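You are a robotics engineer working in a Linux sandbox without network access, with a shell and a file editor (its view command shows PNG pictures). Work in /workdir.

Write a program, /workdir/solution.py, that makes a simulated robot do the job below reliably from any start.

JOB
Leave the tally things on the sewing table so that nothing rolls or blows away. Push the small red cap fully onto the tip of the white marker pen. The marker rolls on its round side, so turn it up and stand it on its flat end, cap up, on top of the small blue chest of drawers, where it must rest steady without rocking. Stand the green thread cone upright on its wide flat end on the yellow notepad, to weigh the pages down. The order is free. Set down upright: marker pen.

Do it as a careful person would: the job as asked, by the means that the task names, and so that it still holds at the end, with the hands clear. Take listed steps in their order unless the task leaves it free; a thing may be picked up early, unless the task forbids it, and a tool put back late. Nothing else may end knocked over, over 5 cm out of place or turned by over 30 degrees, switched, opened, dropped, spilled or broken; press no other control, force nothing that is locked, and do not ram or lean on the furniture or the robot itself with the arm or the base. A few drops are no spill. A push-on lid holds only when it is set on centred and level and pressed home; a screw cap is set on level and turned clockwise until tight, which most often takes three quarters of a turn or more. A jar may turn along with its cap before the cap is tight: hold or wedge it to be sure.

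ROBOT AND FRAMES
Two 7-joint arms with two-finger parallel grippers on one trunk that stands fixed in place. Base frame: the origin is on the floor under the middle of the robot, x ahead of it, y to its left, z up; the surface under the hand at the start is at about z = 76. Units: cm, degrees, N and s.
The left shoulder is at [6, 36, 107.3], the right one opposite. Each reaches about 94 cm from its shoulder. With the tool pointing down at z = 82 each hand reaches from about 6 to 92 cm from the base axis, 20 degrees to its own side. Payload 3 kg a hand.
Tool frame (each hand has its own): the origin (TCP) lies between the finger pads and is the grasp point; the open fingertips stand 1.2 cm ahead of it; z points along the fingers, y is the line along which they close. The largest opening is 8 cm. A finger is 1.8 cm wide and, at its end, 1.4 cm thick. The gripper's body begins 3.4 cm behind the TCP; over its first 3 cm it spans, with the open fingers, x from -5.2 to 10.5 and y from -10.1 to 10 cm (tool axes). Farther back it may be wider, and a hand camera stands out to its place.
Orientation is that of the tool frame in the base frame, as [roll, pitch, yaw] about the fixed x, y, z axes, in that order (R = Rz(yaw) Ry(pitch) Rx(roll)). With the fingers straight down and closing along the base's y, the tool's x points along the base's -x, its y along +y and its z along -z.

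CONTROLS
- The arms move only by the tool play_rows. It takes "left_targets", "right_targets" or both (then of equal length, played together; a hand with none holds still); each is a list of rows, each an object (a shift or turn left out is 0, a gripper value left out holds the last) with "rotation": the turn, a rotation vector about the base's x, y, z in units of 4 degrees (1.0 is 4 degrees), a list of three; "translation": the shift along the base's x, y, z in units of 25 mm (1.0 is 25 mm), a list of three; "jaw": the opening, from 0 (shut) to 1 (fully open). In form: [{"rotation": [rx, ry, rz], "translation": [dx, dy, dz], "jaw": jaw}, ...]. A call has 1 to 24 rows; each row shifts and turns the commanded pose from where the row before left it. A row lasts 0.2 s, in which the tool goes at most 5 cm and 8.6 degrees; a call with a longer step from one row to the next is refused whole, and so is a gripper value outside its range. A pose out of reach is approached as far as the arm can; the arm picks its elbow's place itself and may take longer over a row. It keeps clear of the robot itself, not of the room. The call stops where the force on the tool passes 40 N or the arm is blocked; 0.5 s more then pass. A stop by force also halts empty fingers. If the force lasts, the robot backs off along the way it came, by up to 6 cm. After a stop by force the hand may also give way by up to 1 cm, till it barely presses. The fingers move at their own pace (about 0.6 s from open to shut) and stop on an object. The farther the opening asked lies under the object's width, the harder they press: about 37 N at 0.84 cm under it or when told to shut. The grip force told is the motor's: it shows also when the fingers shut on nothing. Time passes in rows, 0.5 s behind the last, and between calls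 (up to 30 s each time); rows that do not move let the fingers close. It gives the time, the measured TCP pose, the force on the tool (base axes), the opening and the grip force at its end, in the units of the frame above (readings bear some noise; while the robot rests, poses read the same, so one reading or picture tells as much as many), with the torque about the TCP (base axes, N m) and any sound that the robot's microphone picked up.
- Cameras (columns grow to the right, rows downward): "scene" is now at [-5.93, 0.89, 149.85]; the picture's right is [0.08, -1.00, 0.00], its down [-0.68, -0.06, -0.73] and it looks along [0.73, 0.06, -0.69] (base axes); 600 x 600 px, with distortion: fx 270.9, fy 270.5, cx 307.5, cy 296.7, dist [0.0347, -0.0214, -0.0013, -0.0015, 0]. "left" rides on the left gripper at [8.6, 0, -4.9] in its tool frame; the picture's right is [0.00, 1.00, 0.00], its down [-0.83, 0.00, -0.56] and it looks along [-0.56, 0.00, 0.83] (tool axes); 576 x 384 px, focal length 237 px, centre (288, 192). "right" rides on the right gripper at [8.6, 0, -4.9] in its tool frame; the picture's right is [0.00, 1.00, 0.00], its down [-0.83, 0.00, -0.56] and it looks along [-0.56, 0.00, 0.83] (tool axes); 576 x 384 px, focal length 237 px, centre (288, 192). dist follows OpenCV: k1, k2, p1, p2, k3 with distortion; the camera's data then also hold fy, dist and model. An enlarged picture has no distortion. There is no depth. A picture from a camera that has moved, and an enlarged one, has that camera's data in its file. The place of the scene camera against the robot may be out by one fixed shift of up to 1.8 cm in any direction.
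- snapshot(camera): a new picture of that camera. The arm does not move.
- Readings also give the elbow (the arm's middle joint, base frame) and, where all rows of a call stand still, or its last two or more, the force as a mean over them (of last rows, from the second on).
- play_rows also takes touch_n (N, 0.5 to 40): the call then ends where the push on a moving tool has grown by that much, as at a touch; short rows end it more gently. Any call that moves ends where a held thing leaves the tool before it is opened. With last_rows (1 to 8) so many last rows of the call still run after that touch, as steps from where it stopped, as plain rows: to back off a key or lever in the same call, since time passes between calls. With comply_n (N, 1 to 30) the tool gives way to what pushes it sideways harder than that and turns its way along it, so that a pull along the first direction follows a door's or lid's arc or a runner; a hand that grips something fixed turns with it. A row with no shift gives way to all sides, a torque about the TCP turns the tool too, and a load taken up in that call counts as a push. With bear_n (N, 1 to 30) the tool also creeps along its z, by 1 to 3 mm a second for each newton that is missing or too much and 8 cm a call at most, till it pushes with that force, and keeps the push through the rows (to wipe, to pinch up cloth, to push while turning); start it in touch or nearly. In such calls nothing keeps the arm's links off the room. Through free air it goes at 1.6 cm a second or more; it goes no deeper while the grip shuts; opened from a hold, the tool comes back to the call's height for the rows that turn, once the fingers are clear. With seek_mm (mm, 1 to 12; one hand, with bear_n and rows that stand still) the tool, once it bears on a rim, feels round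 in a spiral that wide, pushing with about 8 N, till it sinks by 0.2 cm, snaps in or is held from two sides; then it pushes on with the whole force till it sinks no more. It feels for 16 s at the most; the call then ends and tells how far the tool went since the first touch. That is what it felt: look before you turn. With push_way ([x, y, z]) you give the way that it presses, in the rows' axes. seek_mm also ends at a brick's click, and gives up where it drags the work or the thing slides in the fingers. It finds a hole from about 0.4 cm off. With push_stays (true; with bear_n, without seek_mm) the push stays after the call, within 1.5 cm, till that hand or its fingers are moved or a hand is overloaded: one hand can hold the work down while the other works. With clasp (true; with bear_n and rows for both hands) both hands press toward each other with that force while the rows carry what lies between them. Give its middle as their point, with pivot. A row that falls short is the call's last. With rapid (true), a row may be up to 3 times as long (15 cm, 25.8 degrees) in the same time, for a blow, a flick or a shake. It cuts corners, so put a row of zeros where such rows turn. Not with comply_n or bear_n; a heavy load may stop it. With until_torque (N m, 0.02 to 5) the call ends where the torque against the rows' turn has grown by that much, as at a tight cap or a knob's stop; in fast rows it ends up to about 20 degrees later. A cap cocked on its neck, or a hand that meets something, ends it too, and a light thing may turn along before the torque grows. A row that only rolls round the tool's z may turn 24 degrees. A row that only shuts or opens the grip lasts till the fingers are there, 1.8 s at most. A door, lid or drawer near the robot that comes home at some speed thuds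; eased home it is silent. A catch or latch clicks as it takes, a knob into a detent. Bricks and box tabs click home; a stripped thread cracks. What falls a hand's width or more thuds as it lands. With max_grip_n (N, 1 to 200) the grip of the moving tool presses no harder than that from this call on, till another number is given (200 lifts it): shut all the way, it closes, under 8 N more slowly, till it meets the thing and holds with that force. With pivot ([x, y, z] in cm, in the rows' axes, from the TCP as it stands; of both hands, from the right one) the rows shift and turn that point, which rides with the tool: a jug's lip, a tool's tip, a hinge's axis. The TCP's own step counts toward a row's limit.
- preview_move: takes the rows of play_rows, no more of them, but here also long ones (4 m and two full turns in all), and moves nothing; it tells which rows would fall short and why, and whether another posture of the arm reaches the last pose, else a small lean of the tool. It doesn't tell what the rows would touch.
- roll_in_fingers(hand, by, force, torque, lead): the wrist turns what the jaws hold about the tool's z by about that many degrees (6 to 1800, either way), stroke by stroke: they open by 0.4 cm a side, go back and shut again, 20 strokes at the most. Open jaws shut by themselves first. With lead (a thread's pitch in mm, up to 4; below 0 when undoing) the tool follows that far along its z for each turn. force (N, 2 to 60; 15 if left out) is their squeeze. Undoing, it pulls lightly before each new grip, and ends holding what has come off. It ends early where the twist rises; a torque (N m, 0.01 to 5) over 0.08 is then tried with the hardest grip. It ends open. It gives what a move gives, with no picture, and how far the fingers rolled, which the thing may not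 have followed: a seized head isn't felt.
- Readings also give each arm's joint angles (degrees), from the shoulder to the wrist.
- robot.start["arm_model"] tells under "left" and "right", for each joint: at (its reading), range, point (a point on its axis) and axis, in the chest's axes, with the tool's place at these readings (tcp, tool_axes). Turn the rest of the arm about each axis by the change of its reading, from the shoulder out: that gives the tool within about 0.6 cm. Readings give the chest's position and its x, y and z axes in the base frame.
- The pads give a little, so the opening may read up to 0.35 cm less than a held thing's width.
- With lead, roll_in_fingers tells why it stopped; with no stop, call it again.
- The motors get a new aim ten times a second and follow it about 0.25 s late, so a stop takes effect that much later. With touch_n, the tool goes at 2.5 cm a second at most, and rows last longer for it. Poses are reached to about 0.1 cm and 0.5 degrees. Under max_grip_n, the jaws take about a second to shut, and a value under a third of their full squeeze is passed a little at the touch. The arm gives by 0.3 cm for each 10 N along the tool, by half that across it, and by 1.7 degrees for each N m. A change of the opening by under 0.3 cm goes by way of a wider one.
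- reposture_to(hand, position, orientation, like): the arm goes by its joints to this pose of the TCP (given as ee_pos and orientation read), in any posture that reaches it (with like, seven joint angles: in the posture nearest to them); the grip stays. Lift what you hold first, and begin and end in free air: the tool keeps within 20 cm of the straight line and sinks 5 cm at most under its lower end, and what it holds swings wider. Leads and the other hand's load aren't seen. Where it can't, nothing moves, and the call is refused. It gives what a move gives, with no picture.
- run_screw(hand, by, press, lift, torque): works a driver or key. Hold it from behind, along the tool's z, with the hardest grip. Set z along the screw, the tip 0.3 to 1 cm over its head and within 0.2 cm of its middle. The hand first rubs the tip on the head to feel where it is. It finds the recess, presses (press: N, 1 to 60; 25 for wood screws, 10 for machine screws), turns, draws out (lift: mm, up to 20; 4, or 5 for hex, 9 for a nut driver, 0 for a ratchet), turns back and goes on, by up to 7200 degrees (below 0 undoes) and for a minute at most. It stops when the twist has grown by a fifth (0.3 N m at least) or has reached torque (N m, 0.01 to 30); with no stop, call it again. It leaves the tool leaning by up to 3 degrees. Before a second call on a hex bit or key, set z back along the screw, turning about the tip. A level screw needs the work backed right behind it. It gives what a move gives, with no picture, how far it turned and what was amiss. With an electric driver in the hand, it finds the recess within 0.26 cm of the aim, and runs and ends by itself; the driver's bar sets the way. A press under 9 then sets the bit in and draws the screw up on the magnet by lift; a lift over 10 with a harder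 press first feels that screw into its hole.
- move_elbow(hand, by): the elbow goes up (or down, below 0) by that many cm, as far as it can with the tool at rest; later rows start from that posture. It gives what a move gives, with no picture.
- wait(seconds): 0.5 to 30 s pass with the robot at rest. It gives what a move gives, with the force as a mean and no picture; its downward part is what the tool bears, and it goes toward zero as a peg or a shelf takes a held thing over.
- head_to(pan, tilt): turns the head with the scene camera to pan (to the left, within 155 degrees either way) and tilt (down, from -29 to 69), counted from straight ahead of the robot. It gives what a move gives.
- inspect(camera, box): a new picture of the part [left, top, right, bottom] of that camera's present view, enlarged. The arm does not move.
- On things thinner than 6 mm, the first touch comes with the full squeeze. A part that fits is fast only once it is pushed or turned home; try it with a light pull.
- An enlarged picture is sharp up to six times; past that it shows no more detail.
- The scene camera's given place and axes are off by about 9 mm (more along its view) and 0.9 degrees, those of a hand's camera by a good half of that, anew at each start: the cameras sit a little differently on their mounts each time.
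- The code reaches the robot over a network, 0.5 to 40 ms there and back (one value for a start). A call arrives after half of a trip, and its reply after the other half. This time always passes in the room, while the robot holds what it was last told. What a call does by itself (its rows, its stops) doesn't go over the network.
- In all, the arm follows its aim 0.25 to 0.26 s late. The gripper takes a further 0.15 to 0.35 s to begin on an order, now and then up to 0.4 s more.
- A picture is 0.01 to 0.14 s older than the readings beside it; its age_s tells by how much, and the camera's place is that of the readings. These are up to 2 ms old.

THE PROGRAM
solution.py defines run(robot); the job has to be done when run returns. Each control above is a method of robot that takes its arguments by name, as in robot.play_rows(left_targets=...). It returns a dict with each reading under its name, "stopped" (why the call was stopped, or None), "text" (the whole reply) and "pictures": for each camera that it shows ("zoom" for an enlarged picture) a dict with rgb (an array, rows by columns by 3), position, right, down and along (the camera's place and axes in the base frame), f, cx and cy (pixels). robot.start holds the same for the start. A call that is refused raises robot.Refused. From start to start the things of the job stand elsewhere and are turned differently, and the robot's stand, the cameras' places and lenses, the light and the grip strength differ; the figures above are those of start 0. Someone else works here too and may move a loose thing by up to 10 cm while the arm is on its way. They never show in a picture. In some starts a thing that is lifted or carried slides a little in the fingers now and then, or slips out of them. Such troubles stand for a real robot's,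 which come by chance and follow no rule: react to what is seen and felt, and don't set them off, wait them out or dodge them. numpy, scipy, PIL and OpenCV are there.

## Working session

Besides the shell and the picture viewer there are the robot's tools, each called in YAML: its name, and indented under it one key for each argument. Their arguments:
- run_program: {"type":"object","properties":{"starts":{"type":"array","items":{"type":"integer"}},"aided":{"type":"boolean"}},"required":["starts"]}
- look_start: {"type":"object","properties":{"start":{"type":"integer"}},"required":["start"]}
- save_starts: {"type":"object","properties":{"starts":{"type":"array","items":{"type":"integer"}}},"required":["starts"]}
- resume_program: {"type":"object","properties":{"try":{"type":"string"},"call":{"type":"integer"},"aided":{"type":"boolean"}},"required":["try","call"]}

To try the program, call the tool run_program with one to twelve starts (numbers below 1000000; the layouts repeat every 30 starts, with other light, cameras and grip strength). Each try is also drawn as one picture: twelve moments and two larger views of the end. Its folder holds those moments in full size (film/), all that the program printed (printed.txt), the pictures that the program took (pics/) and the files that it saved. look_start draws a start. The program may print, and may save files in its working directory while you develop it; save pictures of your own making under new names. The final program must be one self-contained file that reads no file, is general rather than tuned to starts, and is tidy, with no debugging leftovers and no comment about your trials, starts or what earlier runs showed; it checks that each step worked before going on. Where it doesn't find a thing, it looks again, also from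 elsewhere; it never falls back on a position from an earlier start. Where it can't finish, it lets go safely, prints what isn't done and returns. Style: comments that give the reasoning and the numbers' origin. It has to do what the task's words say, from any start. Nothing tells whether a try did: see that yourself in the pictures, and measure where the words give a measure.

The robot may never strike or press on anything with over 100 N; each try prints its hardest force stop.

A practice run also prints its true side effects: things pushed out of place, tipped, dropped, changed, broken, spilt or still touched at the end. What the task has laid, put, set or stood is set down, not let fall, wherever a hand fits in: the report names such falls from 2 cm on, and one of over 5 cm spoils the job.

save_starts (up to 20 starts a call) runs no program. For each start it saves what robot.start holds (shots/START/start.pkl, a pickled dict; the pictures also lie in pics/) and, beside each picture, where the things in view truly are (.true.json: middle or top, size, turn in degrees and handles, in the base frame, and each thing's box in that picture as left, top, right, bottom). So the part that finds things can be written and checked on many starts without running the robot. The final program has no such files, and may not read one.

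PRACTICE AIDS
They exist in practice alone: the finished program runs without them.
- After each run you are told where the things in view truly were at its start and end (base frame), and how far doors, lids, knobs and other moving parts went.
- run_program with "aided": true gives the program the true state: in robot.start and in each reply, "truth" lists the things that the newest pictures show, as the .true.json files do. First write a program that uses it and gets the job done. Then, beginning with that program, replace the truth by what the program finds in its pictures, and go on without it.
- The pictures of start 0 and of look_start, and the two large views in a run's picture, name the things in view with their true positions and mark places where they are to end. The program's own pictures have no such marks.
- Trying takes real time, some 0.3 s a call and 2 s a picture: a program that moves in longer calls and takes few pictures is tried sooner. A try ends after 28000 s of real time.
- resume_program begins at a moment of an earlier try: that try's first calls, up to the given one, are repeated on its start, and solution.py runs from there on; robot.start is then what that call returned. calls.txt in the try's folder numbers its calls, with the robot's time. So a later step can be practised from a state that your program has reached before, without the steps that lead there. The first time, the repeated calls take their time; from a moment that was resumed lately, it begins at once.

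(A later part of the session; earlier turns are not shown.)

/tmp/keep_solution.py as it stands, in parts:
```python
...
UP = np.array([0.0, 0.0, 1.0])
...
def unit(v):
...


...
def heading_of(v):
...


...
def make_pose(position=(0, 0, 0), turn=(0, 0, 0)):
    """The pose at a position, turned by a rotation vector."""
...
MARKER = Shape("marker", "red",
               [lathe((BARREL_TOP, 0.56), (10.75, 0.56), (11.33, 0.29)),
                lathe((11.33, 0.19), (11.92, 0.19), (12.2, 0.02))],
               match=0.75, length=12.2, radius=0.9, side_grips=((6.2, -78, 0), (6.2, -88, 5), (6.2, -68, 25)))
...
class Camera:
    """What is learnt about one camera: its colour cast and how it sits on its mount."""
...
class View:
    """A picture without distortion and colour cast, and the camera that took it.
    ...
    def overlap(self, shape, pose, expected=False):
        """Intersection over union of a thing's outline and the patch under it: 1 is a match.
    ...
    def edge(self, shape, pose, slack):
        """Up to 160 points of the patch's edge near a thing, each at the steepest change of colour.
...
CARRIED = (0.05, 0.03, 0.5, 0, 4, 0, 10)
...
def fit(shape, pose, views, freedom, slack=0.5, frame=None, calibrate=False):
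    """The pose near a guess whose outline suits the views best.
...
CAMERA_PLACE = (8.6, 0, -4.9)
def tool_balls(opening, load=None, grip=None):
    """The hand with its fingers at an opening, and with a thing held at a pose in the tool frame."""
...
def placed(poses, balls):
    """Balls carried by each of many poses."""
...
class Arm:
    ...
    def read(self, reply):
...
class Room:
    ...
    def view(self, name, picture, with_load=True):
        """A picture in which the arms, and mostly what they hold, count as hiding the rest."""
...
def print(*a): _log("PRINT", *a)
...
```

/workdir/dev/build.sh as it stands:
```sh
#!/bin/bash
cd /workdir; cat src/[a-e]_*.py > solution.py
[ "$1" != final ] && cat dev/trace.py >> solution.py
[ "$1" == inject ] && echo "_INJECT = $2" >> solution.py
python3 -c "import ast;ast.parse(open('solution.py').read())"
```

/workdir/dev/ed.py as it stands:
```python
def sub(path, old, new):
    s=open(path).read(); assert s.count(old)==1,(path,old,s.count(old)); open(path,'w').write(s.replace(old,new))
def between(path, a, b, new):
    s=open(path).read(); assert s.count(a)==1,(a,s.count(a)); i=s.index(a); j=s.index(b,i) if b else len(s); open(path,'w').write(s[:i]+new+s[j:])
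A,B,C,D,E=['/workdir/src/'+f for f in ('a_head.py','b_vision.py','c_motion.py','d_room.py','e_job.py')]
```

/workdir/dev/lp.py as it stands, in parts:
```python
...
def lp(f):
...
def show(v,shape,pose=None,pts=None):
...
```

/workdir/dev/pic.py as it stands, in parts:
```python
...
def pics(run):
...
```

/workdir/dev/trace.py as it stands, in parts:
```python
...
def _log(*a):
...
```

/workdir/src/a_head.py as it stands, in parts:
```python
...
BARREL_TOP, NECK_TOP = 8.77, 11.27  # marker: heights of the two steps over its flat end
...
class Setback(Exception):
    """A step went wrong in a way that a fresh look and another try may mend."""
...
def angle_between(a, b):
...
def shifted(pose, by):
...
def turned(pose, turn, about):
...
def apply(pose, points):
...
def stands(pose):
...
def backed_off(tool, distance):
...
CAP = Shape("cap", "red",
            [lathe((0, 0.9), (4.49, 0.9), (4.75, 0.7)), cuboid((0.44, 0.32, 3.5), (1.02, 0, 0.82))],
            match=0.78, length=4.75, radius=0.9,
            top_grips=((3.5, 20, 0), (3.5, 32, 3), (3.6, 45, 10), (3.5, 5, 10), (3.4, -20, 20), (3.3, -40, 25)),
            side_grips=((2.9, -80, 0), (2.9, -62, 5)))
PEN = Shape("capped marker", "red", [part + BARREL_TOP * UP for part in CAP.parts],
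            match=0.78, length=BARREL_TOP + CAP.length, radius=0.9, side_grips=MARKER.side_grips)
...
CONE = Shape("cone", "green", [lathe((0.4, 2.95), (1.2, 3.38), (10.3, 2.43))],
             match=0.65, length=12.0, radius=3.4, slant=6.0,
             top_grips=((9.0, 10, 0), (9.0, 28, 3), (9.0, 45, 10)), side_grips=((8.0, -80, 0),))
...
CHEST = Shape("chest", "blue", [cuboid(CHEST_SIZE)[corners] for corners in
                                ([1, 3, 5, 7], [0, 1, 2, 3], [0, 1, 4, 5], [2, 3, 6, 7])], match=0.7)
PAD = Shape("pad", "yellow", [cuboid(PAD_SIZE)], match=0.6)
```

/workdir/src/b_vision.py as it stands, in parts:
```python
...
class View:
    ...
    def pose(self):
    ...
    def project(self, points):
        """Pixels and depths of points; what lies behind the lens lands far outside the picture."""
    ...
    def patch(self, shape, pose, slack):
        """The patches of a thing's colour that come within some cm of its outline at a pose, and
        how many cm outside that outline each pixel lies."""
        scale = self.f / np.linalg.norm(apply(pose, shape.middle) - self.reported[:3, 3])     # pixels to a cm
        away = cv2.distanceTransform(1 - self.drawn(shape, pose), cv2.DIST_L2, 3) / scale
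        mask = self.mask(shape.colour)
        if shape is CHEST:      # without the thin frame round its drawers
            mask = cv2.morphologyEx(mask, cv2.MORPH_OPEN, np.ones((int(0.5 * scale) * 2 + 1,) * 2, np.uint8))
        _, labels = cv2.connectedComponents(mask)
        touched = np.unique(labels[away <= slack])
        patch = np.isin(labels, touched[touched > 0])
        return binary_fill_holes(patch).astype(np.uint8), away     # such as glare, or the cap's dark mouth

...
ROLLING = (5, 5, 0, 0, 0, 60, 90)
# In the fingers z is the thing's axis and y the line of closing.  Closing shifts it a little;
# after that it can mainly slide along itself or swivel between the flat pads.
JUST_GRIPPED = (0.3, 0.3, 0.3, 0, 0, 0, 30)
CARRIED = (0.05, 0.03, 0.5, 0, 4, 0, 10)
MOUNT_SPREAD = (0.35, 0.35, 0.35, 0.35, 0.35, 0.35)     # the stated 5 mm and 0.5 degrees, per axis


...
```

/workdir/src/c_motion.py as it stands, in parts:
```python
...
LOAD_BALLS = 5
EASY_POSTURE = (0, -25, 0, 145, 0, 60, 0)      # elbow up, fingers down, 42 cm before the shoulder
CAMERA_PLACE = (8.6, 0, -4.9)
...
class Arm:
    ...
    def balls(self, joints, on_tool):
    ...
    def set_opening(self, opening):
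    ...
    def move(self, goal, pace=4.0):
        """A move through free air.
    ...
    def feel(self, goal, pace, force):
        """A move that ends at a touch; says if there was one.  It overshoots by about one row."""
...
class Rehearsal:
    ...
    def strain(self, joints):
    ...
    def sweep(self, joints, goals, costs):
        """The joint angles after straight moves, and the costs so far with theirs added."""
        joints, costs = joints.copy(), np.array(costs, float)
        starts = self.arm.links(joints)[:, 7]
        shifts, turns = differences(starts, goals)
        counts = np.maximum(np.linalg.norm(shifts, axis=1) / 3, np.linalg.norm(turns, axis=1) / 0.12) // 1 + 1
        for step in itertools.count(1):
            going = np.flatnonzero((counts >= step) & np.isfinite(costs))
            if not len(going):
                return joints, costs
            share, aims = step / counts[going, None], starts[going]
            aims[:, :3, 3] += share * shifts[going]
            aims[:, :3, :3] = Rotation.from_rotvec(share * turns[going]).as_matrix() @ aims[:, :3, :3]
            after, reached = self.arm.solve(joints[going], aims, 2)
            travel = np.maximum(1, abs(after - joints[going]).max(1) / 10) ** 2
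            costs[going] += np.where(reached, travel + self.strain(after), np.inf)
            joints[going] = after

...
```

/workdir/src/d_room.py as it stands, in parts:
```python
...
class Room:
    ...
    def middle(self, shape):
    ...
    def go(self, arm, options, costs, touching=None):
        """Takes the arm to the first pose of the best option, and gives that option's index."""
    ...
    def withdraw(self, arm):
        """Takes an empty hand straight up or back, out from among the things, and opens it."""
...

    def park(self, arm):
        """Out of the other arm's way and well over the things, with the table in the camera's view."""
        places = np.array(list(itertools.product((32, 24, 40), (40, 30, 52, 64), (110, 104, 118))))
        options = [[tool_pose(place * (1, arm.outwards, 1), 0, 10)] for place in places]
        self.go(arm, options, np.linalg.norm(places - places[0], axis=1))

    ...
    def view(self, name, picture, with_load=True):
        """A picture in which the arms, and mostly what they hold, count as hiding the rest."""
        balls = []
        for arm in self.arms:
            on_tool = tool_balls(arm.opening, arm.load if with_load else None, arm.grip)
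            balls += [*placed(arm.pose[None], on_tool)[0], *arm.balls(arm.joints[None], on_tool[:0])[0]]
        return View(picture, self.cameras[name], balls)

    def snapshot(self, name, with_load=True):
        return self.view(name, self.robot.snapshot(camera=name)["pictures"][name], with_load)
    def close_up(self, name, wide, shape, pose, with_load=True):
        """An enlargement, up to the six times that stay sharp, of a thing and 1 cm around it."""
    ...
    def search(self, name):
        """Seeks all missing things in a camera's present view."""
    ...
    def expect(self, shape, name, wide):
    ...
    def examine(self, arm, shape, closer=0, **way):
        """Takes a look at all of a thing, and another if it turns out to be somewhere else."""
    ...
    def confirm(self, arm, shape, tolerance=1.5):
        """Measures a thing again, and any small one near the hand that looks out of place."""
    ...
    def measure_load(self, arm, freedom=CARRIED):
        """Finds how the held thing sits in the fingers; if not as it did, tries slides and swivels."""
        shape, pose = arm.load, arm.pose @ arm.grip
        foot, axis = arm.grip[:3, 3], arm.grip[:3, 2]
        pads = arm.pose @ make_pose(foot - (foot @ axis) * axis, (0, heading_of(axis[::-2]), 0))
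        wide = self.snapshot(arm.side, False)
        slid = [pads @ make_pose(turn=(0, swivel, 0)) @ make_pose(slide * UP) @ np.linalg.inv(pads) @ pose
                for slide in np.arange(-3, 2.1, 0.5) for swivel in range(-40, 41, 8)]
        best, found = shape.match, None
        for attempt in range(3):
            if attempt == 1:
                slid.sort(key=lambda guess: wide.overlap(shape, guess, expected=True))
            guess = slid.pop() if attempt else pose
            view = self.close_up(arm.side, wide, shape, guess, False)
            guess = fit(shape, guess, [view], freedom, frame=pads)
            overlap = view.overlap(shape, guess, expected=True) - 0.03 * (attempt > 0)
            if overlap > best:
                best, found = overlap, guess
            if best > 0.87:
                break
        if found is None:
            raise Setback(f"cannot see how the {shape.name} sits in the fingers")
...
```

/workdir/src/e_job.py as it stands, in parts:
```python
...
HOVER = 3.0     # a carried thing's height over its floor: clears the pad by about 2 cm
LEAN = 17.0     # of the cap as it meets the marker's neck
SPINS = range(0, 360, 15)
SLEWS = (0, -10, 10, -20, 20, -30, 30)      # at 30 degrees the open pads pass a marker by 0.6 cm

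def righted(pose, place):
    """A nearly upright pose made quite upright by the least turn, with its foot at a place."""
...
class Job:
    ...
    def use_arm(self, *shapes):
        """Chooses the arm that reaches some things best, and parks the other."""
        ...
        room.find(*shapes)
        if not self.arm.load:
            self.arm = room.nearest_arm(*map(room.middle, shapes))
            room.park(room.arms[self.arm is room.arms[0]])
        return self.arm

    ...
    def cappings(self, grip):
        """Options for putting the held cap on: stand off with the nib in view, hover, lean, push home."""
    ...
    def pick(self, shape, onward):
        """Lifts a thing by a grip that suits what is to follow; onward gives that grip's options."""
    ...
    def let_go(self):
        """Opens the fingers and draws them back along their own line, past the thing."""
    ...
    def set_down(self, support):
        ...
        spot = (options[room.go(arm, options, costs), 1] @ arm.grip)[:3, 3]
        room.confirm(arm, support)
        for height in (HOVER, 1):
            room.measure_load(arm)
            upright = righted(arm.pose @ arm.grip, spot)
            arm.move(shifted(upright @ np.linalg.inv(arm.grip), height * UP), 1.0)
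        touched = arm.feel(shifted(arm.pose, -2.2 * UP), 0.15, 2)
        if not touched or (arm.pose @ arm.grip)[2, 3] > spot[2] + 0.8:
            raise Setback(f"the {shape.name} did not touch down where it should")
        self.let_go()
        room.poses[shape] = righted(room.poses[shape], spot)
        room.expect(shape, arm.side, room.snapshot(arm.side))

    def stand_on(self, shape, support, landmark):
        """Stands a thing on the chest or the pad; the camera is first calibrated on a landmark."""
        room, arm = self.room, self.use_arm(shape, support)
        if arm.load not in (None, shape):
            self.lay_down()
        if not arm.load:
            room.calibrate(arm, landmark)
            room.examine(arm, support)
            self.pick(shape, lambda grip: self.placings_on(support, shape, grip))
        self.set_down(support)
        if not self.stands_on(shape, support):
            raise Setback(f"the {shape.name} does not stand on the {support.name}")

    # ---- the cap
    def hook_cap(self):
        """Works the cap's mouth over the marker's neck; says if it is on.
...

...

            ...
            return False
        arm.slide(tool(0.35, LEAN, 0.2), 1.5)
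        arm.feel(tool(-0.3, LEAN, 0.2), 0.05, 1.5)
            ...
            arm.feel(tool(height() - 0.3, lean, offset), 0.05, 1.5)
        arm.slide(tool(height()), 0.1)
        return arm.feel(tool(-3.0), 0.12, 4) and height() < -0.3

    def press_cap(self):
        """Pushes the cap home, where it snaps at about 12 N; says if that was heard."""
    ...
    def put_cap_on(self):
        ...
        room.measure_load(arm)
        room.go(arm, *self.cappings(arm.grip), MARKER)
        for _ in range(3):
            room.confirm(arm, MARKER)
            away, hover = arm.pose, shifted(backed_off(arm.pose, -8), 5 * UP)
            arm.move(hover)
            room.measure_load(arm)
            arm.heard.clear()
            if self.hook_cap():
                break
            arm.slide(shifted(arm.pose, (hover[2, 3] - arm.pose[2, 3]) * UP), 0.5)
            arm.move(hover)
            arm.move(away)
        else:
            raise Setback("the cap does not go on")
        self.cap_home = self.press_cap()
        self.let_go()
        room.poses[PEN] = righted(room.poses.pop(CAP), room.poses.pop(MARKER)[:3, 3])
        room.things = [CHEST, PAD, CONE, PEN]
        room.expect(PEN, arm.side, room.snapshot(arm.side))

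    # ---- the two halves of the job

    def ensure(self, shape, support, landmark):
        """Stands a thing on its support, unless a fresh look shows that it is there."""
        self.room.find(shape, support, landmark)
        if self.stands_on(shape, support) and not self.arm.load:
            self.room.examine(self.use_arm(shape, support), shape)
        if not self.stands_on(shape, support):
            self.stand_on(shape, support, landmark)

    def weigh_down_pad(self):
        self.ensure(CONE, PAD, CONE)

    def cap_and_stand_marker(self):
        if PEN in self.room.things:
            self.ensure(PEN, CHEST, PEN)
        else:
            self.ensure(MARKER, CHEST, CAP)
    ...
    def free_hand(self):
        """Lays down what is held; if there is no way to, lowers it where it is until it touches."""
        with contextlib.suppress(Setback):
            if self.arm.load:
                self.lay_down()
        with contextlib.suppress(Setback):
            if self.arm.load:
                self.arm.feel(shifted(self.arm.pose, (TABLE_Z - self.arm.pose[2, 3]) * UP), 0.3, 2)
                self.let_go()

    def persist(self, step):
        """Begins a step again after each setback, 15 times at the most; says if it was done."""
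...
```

```bash
cd /workdir && cp /tmp/keep_solution.py solution.py && cat > dev/inhand.py <<'EOF'
exec(open('/workdir/dev/lp.py').read())
sys.path.insert(0,'/workdir/dev'); import pic as _pic
def tool_of(view):
    cam=np.eye(4); cam[:3,:3]=np.transpose([[0,1,0],unit([-0.829,0,-0.559]),unit([-0.559,0,0.829])]); cam[:3,3]=CAMERA_PLACE
    return view.reported@np.linalg.inv(cam)
def get(run,call,mount,opening,cam='left'):
    m=_pic.pics(run)[0]; f=m[max(k for k in m if k<=call)]
    c=Camera(lp(f'/workdir/runs/{run}/pics/000_{cam}.png')); c.mount=np.array(mount,float)
    v=View(lp(f),c); tool=tool_of(v)
    return View(lp(f),c,placed(tool[None],tool_balls(opening))[0]),tool
def grip_of(foot,axis,spin=0):
    return make_pose(foot,(0,heading_of(np.array(axis)[::-2]),0))@make_pose(turn=spin*UP)
def mount_of(run):
    import re
    l=[l for l in open(f'/workdir/runs/{run}/trace.txt') if 'mount' in l][-1]
    return [float(x) for x in l.split('mount')[1].strip(' []\n').split()]
EOF
cat > /tmp/a.py <<'EOF'
exec(open('/workdir/dev/inhand.py').read())
ims=[]
for run,call,foot,ax in (('021_start48',93,(-5.86,-.16,1.83),(.98,0,-.21)),('021_start51',183,(-6.18,-.02,2.13),(.97,0,-.22))):
    v,tool=get(run,call,mount_of(run),1.65); grip=grip_of(foot,ax); pose=tool@grip
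    foot,axis=grip[:3,3],grip[:3,2]
    pads=tool@make_pose(foot-(foot@axis)*axis,(0,heading_of(axis[::-2]),0))
    slid=[(slide,swivel,pads@make_pose(turn=(0,swivel,0))@make_pose(slide*UP)@np.linalg.inv(pads)@pose) for slide in np.arange(-3,2.1,0.5) for swivel in range(-40,41,8)]
    slid.sort(key=lambda g:-v.overlap(MARKER,g[2],True))
    for fr in (CARRIED,(0.3,0.05,0.5,0,8,0,0)):
      for s,w,g in [(0,0,pose)]+slid[:3]:
        p=fit(MARKER,g,[v],fr,frame=pads); G=np.linalg.inv(tool)@p
        print(run,s,w,round(v.overlap(MARKER,g,True),2),'->',G[:3,3],G[:3,2],'cross',round(G[2,3]-G[0,3]*G[2,2]/G[0,2],2),round(v.overlap(MARKER,p,True),2))
      im=show(v,MARKER,p,v.edge(MARKER,g,.5)).copy(); im[v.clear==0]//=2; ims.append(im)
cv2.imwrite('/tmp/m.png',np.vstack([np.hstack(ims[:2]),np.hstack(ims[2:])]))
EOF
python3 /tmp/a.py
```

```text
021_start48 0 0 0.6 -> [-6.16 -0.09  2.19] [ 0.97  0.   -0.25] cross 0.59 0.76
021_start48 -0.5 0 0.69 -> [-6.15 -0.09  2.24] [ 0.97  0.   -0.26] cross 0.62 0.76
021_start48 -1.0 -8 0.67 -> [-6.32 -0.09  2.11] [ 0.97  0.   -0.23] cross 0.6 0.76
021_start48 -1.0 0 0.66 -> [-6.14 -0.09  2.31] [ 0.97  0.   -0.26] cross 0.65 0.77
021_start48 0 0 0.6 -> [-5.26 -0.07  3.86] [ 0.9   0.   -0.43] cross 1.35 0.93
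021_start48 -0.5 0 0.69 -> [-5.27 -0.07  3.86] [ 0.9   0.   -0.43] cross 1.35 0.93
021_start48 -1.0 -8 0.67 -> [-5.28 -0.07  3.85] [ 0.9   0.   -0.43] cross 1.35 0.93
021_start48 -1.0 0 0.66 -> [-5.28 -0.07  3.86] [ 0.9   0.   -0.43] cross 1.35 0.93
021_start51 0 0 0.77 -> [-5.42  0.02  1.79] [ 0.98 -0.   -0.2 ] cross 0.67 0.53
021_start51 -0.5 -8 0.78 -> [-5.7   0.02  1.35] [ 0.99  0.   -0.14] cross 0.55 0.55
021_start51 0.0 0 0.77 -> [-5.42  0.02  1.78] [ 0.98 -0.   -0.2 ] cross 0.67 0.53
021_start51 -1.0 -16 0.77 -> [-6.07  0.01  0.45] [ 1.   -0.   -0.02] cross 0.35 0.56
021_start51 0 0 0.77 -> [-5.82  0.02  0.15] [ 1.    0.   -0.03] cross -0.04 0.6
021_start51 -0.5 -8 0.78 -> [-5.93  0.02 -0.34] [1.   0.   0.02] cross -0.19 0.61
021_start51 0.0 0 0.77 -> [-5.82  0.02  0.15] [ 1.    0.   -0.03] cross -0.04 0.6
021_start51 -1.0 -16 0.77 -> [-5.99  0.02 -0.65] [1.   0.   0.06] cross -0.27 0.62
```

View /tmp/m.png

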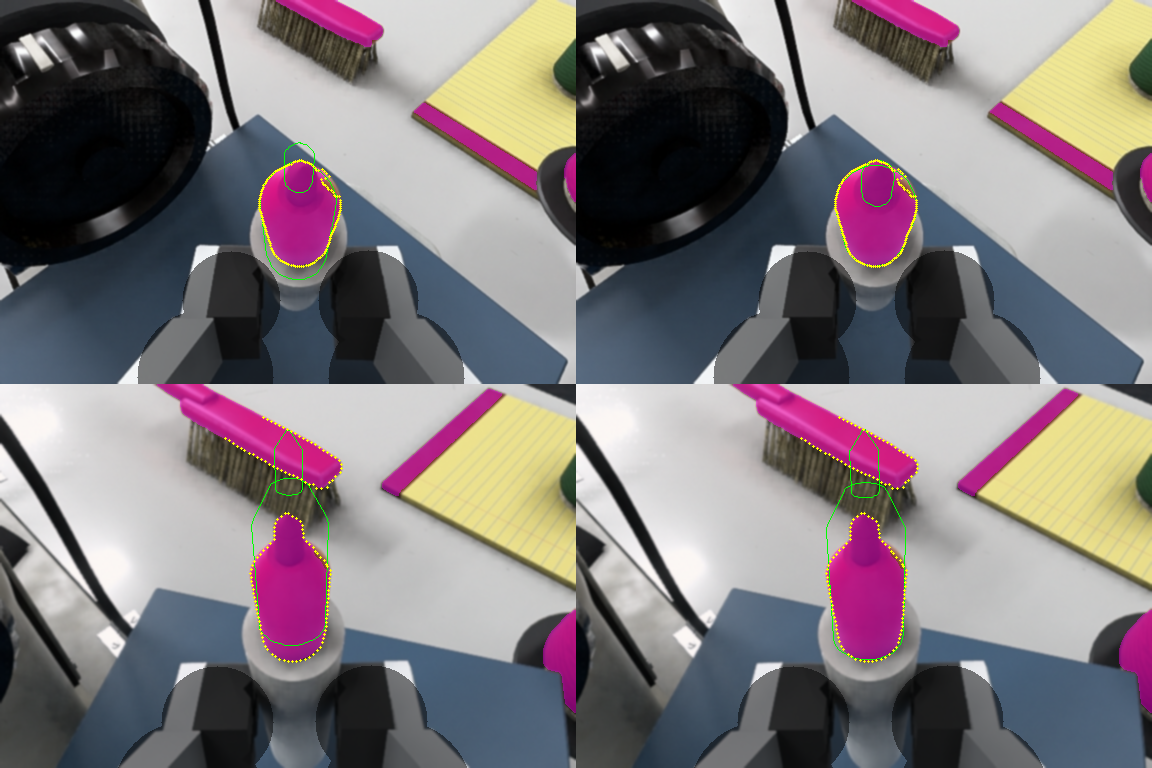

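```bash
cd /workdir && grep -l "load.*err" runs/*/trace.txt | tr '\n' ' '; grep -h "load" runs/020_start9/trace.txt | cut -c1-200 | head -12; cat >> dev/inhand.py <<'EOF'
import re,glob
SH={'cap':CAP,'marker':MARKER,'cone':CONE,'capped marker':PEN}
def vec(s): return np.array([float(x) for x in s.split()])
def grip_from(foot,axis,h):
    best=min((grip_of(foot,axis,s) for s in range(0,360,2)),key=lambda g:abs((heading_of(g[:3,0])-h+180)%360-180)); return best
def loads(run):
    m=_pic.pics(run)[0]; mounts={}; prev=None; last=None
    for l in open(f'/workdir/runs/{run}/trace.txt'):
        n=int(l[1:].split()[0])
        if ' sight ' in l:
            g=re.search(r' (left|right) ',l); last=g and g.group(1) or last
        if ' mount ' in l: mounts[last]=vec(l.split('mount')[1].strip(' []\n'))
        if 'PRINT take' in l: side=re.search(r' (left|right) ',l).group(1); prev=None
        g=re.search(r'load (.*?) \[(.*?)\] z\[(.*?)\] h(-?\d+) tilt (\S+) open (\S+) iou (\S+) (?:\| err \[(.*?)\] true tilt (\S+))?',l)
        if not g: continue
        sh=SH[g.group(1)]; grip=grip_from(vec(g.group(2)),vec(g.group(3)),int(g.group(4)))
        if prev is not None and side in mounts:
            v,tool=get(run,n,mounts[side],float(g.group(6)),side)
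            true=None if not g.group(8) else (apply(tool@grip,sh.length/2*UP)-vec(g.group(8)),float(g.group(9)))
            yield dict(run=run,n=n,shape=sh,view=v,tool=tool,prev=prev,grip=grip,true=true,iou=float(g.group(7)))
        prev=grip
def pads_of(tool,grip):
    foot,axis=grip[:3,3],grip[:3,2]
    return tool@make_pose(foot-(foot@axis)*axis,(0,heading_of(axis[::-2]),0))
EOF
cat > /tmp/a.py <<'EOF'
exec(open('/workdir/dev/inhand.py').read())
runs=[os.path.basename(r) for r in sorted(glob.glob('/workdir/runs/0'+sys.argv[1]+'_*'))]
F={'tight':CARRIED,'mid':(0.15,0.03,0.5,0,4,0,10),'loose':(0.4,0.05,0.8,0,12,0,10)}
R={}
for run in runs:
    for d in loads(run):
        if not d['true']: continue
        sh=d['shape']; key=sh.name+('side' if abs(d['grip'][0,2])>.8 else '')
        for k,fr in F.items():
            p=fit(sh,d['tool']@d['prev'],[d['view']],fr,frame=pads_of(d['tool'],d['prev']))
            e=(apply(p,sh.length/2*UP)-d['true'][0])@d['tool'][:3,:3]
            t=angle_between(p[:3,2],UP); te=min(abs(t-d['true'][1]),abs(180-t-d['true'][1]))
            R.setdefault((key,k),[]).append([*e,te,d['view'].overlap(sh,p,True)])
for k,r in R.items():
    r=np.array(r); print(k,len(r),'mean',r.mean(0),'sd',r.std(0),'p90',np.percentile(abs(r[:,:4]),90,axis=0),'iou10',np.percentile(r[:,4],10).round(2))
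EOF
export OMP_NUM_THREADS=1; (python3 /tmp/a.py 19 > /tmp/a19.txt 2>&1 & python3 /tmp/a.py 20 > /tmp/a20.txt 2>&1; wait); cat /tmp/a19.txt /tmp/a20.txt
```

```text
runs/016_start1/trace.txt runs/016_start2/trace.txt runs/016_start3/trace.txt runs/016_start4/trace.txt runs/016_start5/trace.txt runs/016_start6/trace.txt runs/018_start1/trace.txt runs/018_start14/trace.txt runs/018_start2/trace.txt runs/018_start3/trace.txt runs/018_start5/trace.txt runs/018_start6/trace.txt runs/019_start11/trace.txt runs/019_start14/trace.txt runs/019_start19/trace.txt runs/019_start22/trace.txt runs/019_start26/trace.txt runs/019_start5/trace.txt runs/019_start7/trace.txt runs/019_start8/trace.txt runs/020_start10/trace.txt runs/020_start12/trace.txt runs/020_start13/trace.txt runs/020_start15/trace.txt runs/020_start16/trace.txt runs/020_start9/trace.txt [35 29s] load cone [1.6  0.13 8.84] z[-0.18  0.   -0.98] h126 tilt 0.0 open 5.3 iou 0.96 | err [-0.    0.09  0.07] true tilt 0 yaw 117.0
[37 31s] load cone [1.65 0.12 8.89] z[-0.18  0.   -0.98] h124 tilt 0.2 open 5.3 iou 0.95 | err [0.05 0.15 0.06] true tilt 0 yaw 117.0
[41 36s] load cone [ 2.17  0.1  12.1 ] z[-0.18  0.   -0.98] h126 tilt 0.3 open 4.49 iou 0.94 | err [-0.01  0.1   0.03] true tilt 0 yaw 123.0
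[46 45s] load cone [ 2.12  0.11 12.12] z[-0.17  0.   -0.98] h126 tilt 0.3 open 4.49 iou 0.95 | err [ 0.06  0.17 -0.06] true tilt 0 yaw 140.0
[49 46s] load cone [ 2.15  0.13 12.14] z[-0.18  0.   -0.98] h125 tilt 0.3 open 4.49 iou 0.95 | err [0.07 0.09 0.03] true tilt 1 yaw 141.0
[292 317s] load marker [-6.28  0.04  0.89] z[ 1.    0.   -0.04] h6 tilt 90.0 open 1.62 iou 0.98 | err [-0.07  0.03  0.09] true tilt 90 yaw 6.0
[295 319s] load marker [-6.28  0.01  0.84] z[ 1.    0.   -0.04] h2 tilt 90.1 open 1.62 iou 0.97 | err [-0.04  0.02  0.14] true tilt 90 yaw 6.0
[319 347s] load marker [-6.13  0.01  0.87] z[ 1.    0.   -0.04] h-76 tilt 90.0 open 1.62 iou 0.98 | err [ 0.   -0.01  0.06] true tilt 90 yaw 8.0
[322 349s] load marker [-6.13 -0.01  0.79] z[ 1.    0.   -0.03] h-80 tilt 90.6 open 1.62 iou 0.97 | err [-0.01  0.    0.03] true tilt 90 yaw 8.0
[327 363s] load marker [-5.96 -0.03  0.73] z[ 1.    0.   -0.03] h-80 tilt 0.4 open 1.62 iou 0.90 | err [-0.09  0.1   0.12] true tilt 1 yaw 31.0
[330 364s] load marker [-5.93 -0.09  0.68] z[ 1.    0.   -0.02] h-82 tilt 0.2 open 1.62 iou 0.90 | err [-0.03  0.16  0.13] true tilt 1 yaw 31.0
[353 390s] load cap [ 1.16 -0.05  3.27] z[-0.34 -0.   -0.94] h-170 tilt 0.0 open 1.66 iou 0.98 | err [-0.07  0.28  0.07] true tilt 0 yaw 179.0
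('cone', 'tight') 26 mean [ 0.02 -0.1  -0.03  1.58  0.95] sd [0.13 0.13 0.14 2.15 0.04] p90 [0.17 0.27 0.25 3.43] iou10 0.91
('cone', 'mid') 26 mean [ 0.01 -0.11 -0.01  1.59  0.95] sd [0.11 0.13 0.11 2.25 0.04] p90 [0.14 0.28 0.19 5.09] iou10 0.91
('cone', 'loose') 26 mean [-0.05 -0.1  -0.07  2.56  0.95] sd [0.25 0.12 0.42 6.88 0.05] p90 [0.19 0.26 0.19 4.16] iou10 0.91
('markerside', 'tight') 31 mean [ 0.09 -0.07 -0.02  0.54  0.95] sd [0.06 0.06 0.06 0.43 0.04] p90 [0.15 0.14 0.12 1.04] iou10 0.93
('markerside', 'mid') 31 mean [ 0.09 -0.07 -0.01  0.49  0.95] sd [0.06 0.06 0.06 0.3  0.04] p90 [0.15 0.14 0.08 0.93] iou10 0.93
('markerside', 'loose') 31 mean [ 0.1  -0.08 -0.03  0.8   0.94] sd [0.05 0.06 0.12 1.41 0.05] p90 [0.16 0.15 0.16 1.04] iou10 0.83
('cap', 'tight') 18 mean [0.05 0.1  0.04 1.11 0.97] sd [0.11 0.07 0.08 0.94 0.02] p90 [0.21 0.15 0.18 2.64] iou10 0.95
('cap', 'mid') 18 mean [0.05 0.1  0.05 1.17 0.97] sd [0.11 0.07 0.09 1.4  0.02] p90 [0.2  0.15 0.19 2.72] iou10 0.95
('cap', 'loose') 18 mean [0.04 0.09 0.06 1.7  0.97] sd [0.14 0.07 0.1  2.22 0.02] p90 [0.24 0.15 0.2  3.91] iou10 0.95
('cone', 'tight') 23 mean [ 0.02  0.02 -0.    0.69  0.96] sd [0.07 0.08 0.11 0.45 0.01] p90 [0.11 0.16 0.17 1.27] iou10 0.94
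('cone', 'mid') 23 mean [ 0.02  0.02 -0.01  0.62  0.96] sd [0.08 0.08 0.11 0.48 0.01] p90 [0.15 0.16 0.19 1.37] iou10 0.94
('cone', 'loose') 23 mean [0.02 0.02 0.01 0.65 0.96] sd [0.09 0.08 0.11 0.63 0.01] p90 [0.15 0.16 0.16 1.3 ] iou10 0.94
('markerside', 'tight') 21 mean [ 0.1  -0.02 -0.09  0.75  0.94] sd [0.16 0.05 0.27 1.31 0.04] p90 [0.21 0.1  0.19 1.1 ] iou10 0.9
('markerside', 'mid') 21 mean [ 0.09 -0.02 -0.09  0.89  0.95] sd [0.12 0.05 0.27 1.38 0.04] p90 [0.22 0.1  0.2  1.01] iou10 0.9
('markerside', 'loose') 21 mean [ 0.14 -0.02 -0.23  3.05  0.92] sd [0.18 0.05 0.43 4.91 0.09] p90 [ 0.32  0.1   0.99 13.06] iou10 0.74
('cap', 'tight') 13 mean [0.02 0.13 0.08 2.98 0.97] sd [0.15 0.08 0.17 4.83 0.03] p90 [0.25 0.22 0.16 2.75] iou10 0.94
('cap', 'mid') 13 mean [0.02 0.12 0.08 3.01 0.97] sd [0.14 0.08 0.17 4.67 0.03] p90 [0.23 0.22 0.16 3.45] iou10 0.94
('cap', 'loose') 13 mean [0.03 0.12 0.07 2.77 0.97] sd [0.14 0.07 0.14 3.92 0.03] p90 [0.22 0.22 0.16 3.45] iou10 0.94
('capside', 'tight') 2 mean [ 0.36  0.03 -0.32  0.42  0.92] sd [0.01 0.   0.03 0.04 0.02] p90 [0.37 0.03 0.35 0.45] iou10 0.9
('capside', 'mid') 2 mean [ 0.16  0.02 -0.19  0.8   0.92] sd [0.02 0.   0.02 0.12 0.02] p90 [0.17 0.03 0.21 0.89] iou10 0.9
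('capside', 'loose') 2 mean [ 0.09  0.03 -0.16  1.32  0.92] sd [0.   0.   0.03 0.15 0.02] p90 [0.09 0.03 0.18 1.44] iou10 0.91
```

```bash
cd /workdir && python3 - <<'EOF'
exec(open('dev/ed.py').read())
sub(B,'''        _, labels = cv2.connectedComponents(mask)
        touched = np.unique(labels[away <= slack])
        patch = np.isin(labels, touched[touched > 0])
''','''        count, labels = cv2.connectedComponents(mask)
        near = np.bincount(labels[(away <= slack) & (mask > 0)], minlength=count)
        # Beside the main patch, one that mostly lies elsewhere is something else.
        patch = ((near > 0) & ((near == near.max()) | (2 * near > np.bincount(labels.ravel()))))[labels]
''')
sub(B,'''# In the fingers z is the thing's axis and y the line of closing.  Closing shifts it a little;
# after that it can mainly slide along itself or swivel between the flat pads.
JUST_GRIPPED = (0.3, 0.3, 0.3, 0, 0, 0, 30)
CARRIED = (0.05, 0.03, 0.5, 0, 4, 0, 10)
''','''# In the fingers z is the thing's axis and y the line of closing.  Closing shifts it a little;
# after that it can only slide and swivel between the flat pads.
JUST_GRIPPED = (0.3, 0.3, 0.3, 0, 0, 0, 30)
CARRIED = (0.15, 0.03, 0.5, 0, 4, 0, 10)
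SLIPPED = (0.4, 0.05, 0.8, 0, 10, 0, 10)
''')
sub(C,'''            costs[going] += np.where(reached, travel + self.strain(after), np.inf)
''','''            strain = (self.strain(after) + self.strain((joints[going] + after) / 2)) / 2
            costs[going] += np.where(reached, travel + strain, np.inf)
''')
sub(C,"42 cm before","40 cm before")
sub(D,'''            balls += [*placed(arm.pose[None], on_tool)[0], *arm.balls(arm.joints[None], on_tool[:0])[0]]
''','''            balls += [*placed(arm.pose[None], on_tool)[0], *arm.balls(arm.joints[None], on_tool[:0])[0]]
            if arm.load is CAP and not with_load and MARKER in self.poses:      # red behind red has no edge
                balls += [(*apply(self.poses[MARKER], z * UP), 0.6) for z in np.linspace(BARREL_TOP, 12, 5)]
''')
between(D,'''        slid = [pads @ make_pose''','''        if found is None:''','''
        def attempts():
            yield pose, freedom
            yield pose, SLIPPED
            slid = [pads @ make_pose(turn=(0, swivel, 0)) @ make_pose(slide * UP) @ np.linalg.inv(pads) @ pose
                    for slide in np.arange(-3, 2.1, 0.5) for swivel in range(-40, 41, 8)]
            for guess in sorted(slid, key=lambda guess: -wide.overlap(shape, guess, expected=True))[:2]:
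                yield guess, SLIPPED

        best, found = shape.match, None
        for guess, allowed in attempts():
            if guess is not pose or allowed is freedom:
                view = self.close_up(arm.side, wide, shape, guess, False)
            fitted = fit(shape, guess, [view], allowed, frame=pads)
            overlap = view.overlap(shape, fitted, expected=True) - 0.02 * (allowed is SLIPPED)
            if overlap > best:
                best, found = overlap, fitted
            if best > 0.9:
                break
''')
sub(D,'''    def park(self, arm):''','''    def shift_load(self, arm):
        """Raises a held thing off whatever it may touch, and turns it to get another background."""
        arm.feel(shifted(arm.pose, 2 * UP), 0.5, 4)
        self.go(arm, [[turned(arm.pose, yaw * UP, arm.pose[:3, 3])] for yaw in (-25, 25, 0)], np.array([0, 0, 50]))

    def park(self, arm):''')
between(E,'''        room.confirm(arm, support)
        for height in (HOVER, 1):''','''    def stand_on(self''','''        room.confirm(arm, support)
        for height in (HOVER, 1):
            room.measure_load(arm)
            self.hold_upright(spot + height * UP)
        self.lower_onto(spot)

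    def hold_upright(self, place):
        arm = self.arm
        arm.move(righted(arm.pose @ arm.grip, place) @ np.linalg.inv(arm.grip), 1.0)

    def lower_onto(self, spot):
        """Lowers the held thing from 1 cm until it touches, lets go and sees that it stands."""
        room, arm, shape = self.room, self.arm, self.arm.load
        touched = arm.feel(shifted(arm.pose, -2.2 * UP), 0.15, 2)
        if not touched or (arm.pose @ arm.grip)[2, 3] > spot[2] + 0.8:
            raise Setback(f"the {shape.name} did not touch down where it should")
        self.leave_standing(spot)

    def leave_standing(self, spot):
        room, arm, shape = self.room, self.arm, self.arm.load
        self.let_go()
        room.poses[shape] = righted(room.poses[shape], spot)
        room.expect(shape, arm.side, room.snapshot(arm.side))

''')
between(E,'''        room.go(arm, *self.cappings(arm.grip), MARKER)
''','''    # ---- the two halves''','''        room.go(arm, *self.cappings(arm.grip), MARKER)
        for _ in range(3):
            room.measure_load(arm)
            room.confirm(arm, MARKER)
            away, hover = arm.pose, shifted(backed_off(arm.pose, -8), 5 * UP)
            arm.move(hover)
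            room.measure_load(arm)
            arm.heard.clear()
            if self.hook_cap():
                break
            arm.slide(shifted(arm.pose, (hover[2, 3] - arm.pose[2, 3]) * UP), 0.5)
            arm.move(hover)
            arm.move(away)
        else:
            raise Setback("the cap does not go on")
        self.cap_home = self.press_cap()
        room.things = [CHEST, PAD, CONE, PEN]
        arm.load, arm.grip = PEN, arm.grip @ make_pose(-BARREL_TOP * UP)
        self.release_pen(room.poses.pop(MARKER)[:3, 3])

    def release_pen(self, spot):
        """Lets go of the capped marker, after setting it down anew if it leans.

        A cap that has swivelled in the fingers pushes the marker's foot aside, and at a lean of
        8 degrees the marker would topple.
        """
        arm = self.arm
        self.room.measure_load(arm)
        if angle_between((arm.pose @ arm.grip)[:3, 2], UP) < 3:
            self.leave_standing(spot)
        else:
            arm.move(shifted(arm.pose, UP), 0.3)
            self.room.measure_load(arm)
            self.hold_upright(spot + UP)
            self.lower_onto(spot)

''')
sub(E,'''                if not self.arm.load:
                    room.withdraw(self.arm)
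''','''                with contextlib.suppress(Setback):
                    if self.arm.load:
                        room.shift_load(self.arm)
                if not self.arm.load:
                    room.withdraw(self.arm)
''')
# hook offsets as constants
sub(E,"LEAN = 17.0     # of the cap as it meets the marker's neck\n","LEAN = 17.0     # of the cap as it meets the marker's neck\nOUT, DRAW = 0.2, 0.22\n")
between(E,'''        arm.slide(tool(0.35, LEAN, 0.2), 1.5)''','''        arm.slide(tool(height()), 0.1)''','''        arm.slide(tool(0.35, LEAN, OUT), 1.5)
        arm.feel(tool(-0.3, LEAN, OUT), 0.05, 1.5)
        rim = height()
        arm.slide(tool(rim + 0.08, LEAN, OUT), 0.1)
        arm.slide(tool(rim + 0.08, LEAN, -DRAW), 0.1)
        arm.feel(tool(rim - 0.4, LEAN, -DRAW), 0.05, 1.5)
        for lean, offset in ((LEAN * 2 / 3, -DRAW), (LEAN / 3, -0.77 * DRAW), (0, -0.36 * DRAW)):
            arm.slide(tool(height() + 0.03, lean, offset), 1.0)
            arm.feel(tool(height() - 0.3, lean, offset), 0.05, 1.5)
''')
EOF
cat > /tmp/a.py <<'EOF'
exec(open('/workdir/dev/inhand.py').read())
for run,call,foot,ax in (('021_start48',93,(-5.86,-.16,1.83),(.98,0,-.21)),('021_start51',183,(-6.18,-.02,2.13),(.97,0,-.22))):
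    v,tool=get(run,call,mount_of(run),1.65); grip=grip_of(foot,ax); pose=tool@grip
    for fr in (CARRIED,SLIPPED):
        p=fit(MARKER,pose,[v],fr,frame=pads_of(tool,grip)); G=np.linalg.inv(tool)@p
        print(run,G[:3,3],G[:3,2],'cross',round(G[2,3]-G[0,3]*G[2,2]/G[0,2],2),round(v.overlap(MARKER,p,True),2))
# the side-gripped cap with the marker masked
M=make_pose((78.65,17.7,88.2))
for d in loads('021_start48'):
    if d['shape'] is CAP and abs(d['grip'][0,2])>.8:
        v=d['view']; out=[]
        for mask in (0,1):
            if mask:
                for z in np.linspace(BARREL_TOP,12,5):
                    (u,w),dep=v.project(apply(M,z*UP)); cv2.circle(v.clear,(round(u),round(w)),round(v.f*.8/dep),0,-1)
            for fr in (CARRIED,SLIPPED)[:1+mask]:
                p=fit(CAP,d['tool']@d['prev'],[v],fr,frame=pads_of(d['tool'],d['prev'])); G=np.linalg.inv(d['tool'])@p
                out.append(f"{G[:3,3]} {G[2,2]:.2f} {v.overlap(CAP,p,True):.2f}")
        if d['n']<330 or d['n']>650: print(d['n'],' | '.join(out))
EOF
python3 /tmp/a.py
```

```text
021_start48 [-5.28 -0.07  3.8 ] [ 0.91  0.   -0.42] cross 1.33 0.93
021_start48 [-5.26 -0.07  3.86] [ 0.9   0.   -0.43] cross 1.35 0.93
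021_start51 [-5.79  0.02  3.71] [ 0.93 -0.   -0.37] cross 1.38 0.95
021_start51 [-5.78  0.02  3.74] [ 0.93 -0.   -0.38] cross 1.39 0.95
255 [-2.66 -0.06  1.04] -0.15 0.97 | [-2.66 -0.06  1.04] -0.15 0.97 | [-2.67 -0.06  1.05] -0.15 0.97
262 [-3.12 -0.05  0.51] 0.07 0.92 | [-3.14 -0.05  0.9 ] -0.03 0.96 | [-3.18 -0.04  0.92] -0.02 0.96
272 [-3.15 -0.04  0.9 ] -0.03 0.94 | [-3.14 -0.04  0.91] -0.03 0.96 | [-3.18 -0.04  0.92] -0.02 0.96
282 [-3.15 -0.04  0.91] -0.03 0.94 | [-3.15 -0.04  0.91] -0.03 0.96 | [-3.19 -0.04  0.92] -0.02 0.96
289 [-3.16 -0.04  0.92] -0.03 0.97 | [-3.16 -0.04  0.92] -0.03 0.97 | [-3.18 -0.04  0.92] -0.02 0.97
295 [-3.16 -0.04  0.53] 0.07 0.89 | [-3.16 -0.04  0.93] -0.03 0.95 | [-3.18 -0.04  0.91] -0.02 0.96
305 [-3.17 -0.04  0.52] 0.07 0.90 | [-3.18 -0.04  0.89] -0.01 0.95 | [-3.18 -0.04  0.9 ] -0.02 0.95
315 [-3.17 -0.04  0.45] 0.10 0.89 | [-3.18 -0.04  0.89] -0.01 0.96 | [-3.18 -0.04  0.91] -0.02 0.96
322 [-3.2  -0.04  0.93] -0.02 0.97 | [-3.2  -0.04  0.93] -0.02 0.97 | [-3.21 -0.05  0.93] -0.02 0.97
328 [-3.17 -0.04  0.53] 0.07 0.90 | [-3.18 -0.04  0.91] -0.02 0.96 | [-3.19 -0.04  0.9 ] -0.02 0.96
654 [-2.48 -0.05  1.37] -0.28 0.93 | [-2.48 -0.05  1.37] -0.28 0.93 | [-2.38 -0.05  1.33] -0.29 0.93
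661 [-3.22 -0.05  0.91] 0.00 0.97 | [-3.23 -0.05  0.91] 0.00 0.97 | [-3.24 -0.04  0.91] 0.00 0.97
684 [-3.23 -0.04  0.91] 0.00 0.97 | [-3.23 -0.04  0.91] 0.00 0.97 | [-3.23 -0.05  0.91] 0.00 0.97
707 [-3.22 -0.04  0.92] 0.00 0.96 | [-3.22 -0.04  0.92] 0.00 0.96 | [-3.22 -0.05  0.92] 0.00 0.97
```

```bash
cd /workdir && cat > dev/exp_hook.py <<'EOF'

_SIDE = None
def _run(robot):
    global OUT, DRAW
    job = Job(robot); room = job.room
    job.persist(lambda: job.ensure(MARKER, CHEST, CAP))
    side = _SIDE if _SIDE is not None else _b.round(room.middle(CHEST)[1]) % 2
    def get():
        arm = job.use_arm(MARKER, CHEST, CAP); room.examine(arm, CAP); job.pick(CAP, job.cappings)
    job.persist(get); arm = job.arm
    if side:
        arm.slide(shifted(turned(arm.pose, 35 * arm.pose[:3, 1], (arm.pose @ arm.grip)[:3, 3]), -2.0 * UP), 1.0)
        arm.load = None; arm.set_opening(6); room.withdraw(arm); job.persist(get)
    room.go(arm, *job.cappings(arm.grip), MARKER)
    feel = Arm.feel
    def short(s, goal, pace, force):
        if force == 4: feel(s, shifted(goal, 1.8 * UP), pace, 1.5); return True
        return feel(s, goal, pace, force)
    for e, sd in ((0, 0), (-0.25, 0), (0.25, 0), (0, 0.25), (0, -0.25), (-0.45, 0), (0.45, 0)):
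        for OUT, DRAW in ((0.2, 0.22), (0.42, 0.38)):
            room.measure_load(arm); room.confirm(arm, MARKER)
            away, hover = arm.pose, shifted(backed_off(arm.pose, -8), 5 * UP)
            arm.move(hover); room.measure_load(arm)
            low = unit(np.cross(UP, arm.pose[:3, 1])); true = room.poses[MARKER]
            room.poses[MARKER] = shifted(true, e * low + sd * np.cross(UP, low))
            _log("PRINT test", e, sd, OUT, "marker", true[:2, 3], "grip", arm.grip[:3, 3], arm.grip[:3, 2])
            Arm.feel = short; job.hook_cap(); Arm.feel = feel
            room.poses[MARKER] = true
            arm.slide(shifted(arm.pose, (hover[2, 3] - arm.pose[2, 3]) * UP), 0.5); arm.move(hover); arm.move(away)
EOF
dev/build.sh; cat dev/exp_hook.py >> solution.py; grep -h "sight chest" runs/021_start4[7]/trace.txt runs/021_start5[034]/trace.txt | cut -c1-80
```

```text
[2 0s] sight chest left [77.06 11.84 76.  ] z[0. 0. 1.] h-13 iou 0.98 seen 0.99 
[67 71s] sight chest left [76.75 11.35 76.  ] z[0. 0. 1.] h-13 iou 0.99 seen 1.0
[86 105s] sight chest left [76.58 11.34 76.  ] z[0. 0. 1.] h-14 iou 0.90 seen 0.
[3 0s] sight chest left [78.78 15.47 76.  ] z[0. 0. 1.] h85 iou 0.84 seen 0.77 
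[73 83s] sight chest left [79.15 14.83 76.  ] z[0. 0. 1.] h85 iou 0.99 seen 1.01
[92 118s] sight chest left [78.88 14.62 76.  ] z[0. 0. 1.] h84 iou 0.81 seen 0.1
[2 0s] sight chest left [80.98  7.61 76.  ] z[0. 0. 1.] h-53 iou 0.94 seen 1.01 
[69 70s] sight chest left [82.04  7.47 76.  ] z[0. 0. 1.] h-53 iou 0.96 seen 1.0
[88 100s] sight chest left [82.01  7.54 76.  ] z[0. 0. 1.] h-53 iou 0.86 seen 0.
[2 0s] sight chest left [81.58 24.28 76.  ] z[0. 0. 1.] h152 iou 0.88 seen 1.01 
[66 71s] sight chest left [80.99 24.64 76.  ] z[0. 0. 1.] h153 iou 0.96 seen 1.0
[86 102s] sight chest left [81.19 24.51 76.  ] z[0. 0. 1.] h153 iou 0.94 seen 0.
```

```bash
cd /workdir && sed -i 's/_b.round(room.middle(CHEST)\[1\]) % 2/room.middle(CHEST)[1] < 13/' dev/exp_hook.py && dev/build.sh; cat dev/exp_hook.py >> solution.py; tail -30 solution.py | head -8
```

```text
    _log("END real", round(_time.time() - _state["t0"]))

_SIDE = None
def _run(robot):
    global OUT, DRAW
    job = Job(robot); room = job.room
    job.persist(lambda: job.ensure(MARKER, CHEST, CAP))
    side = _SIDE if _SIDE is not None else room.middle(CHEST)[1] < 13
```

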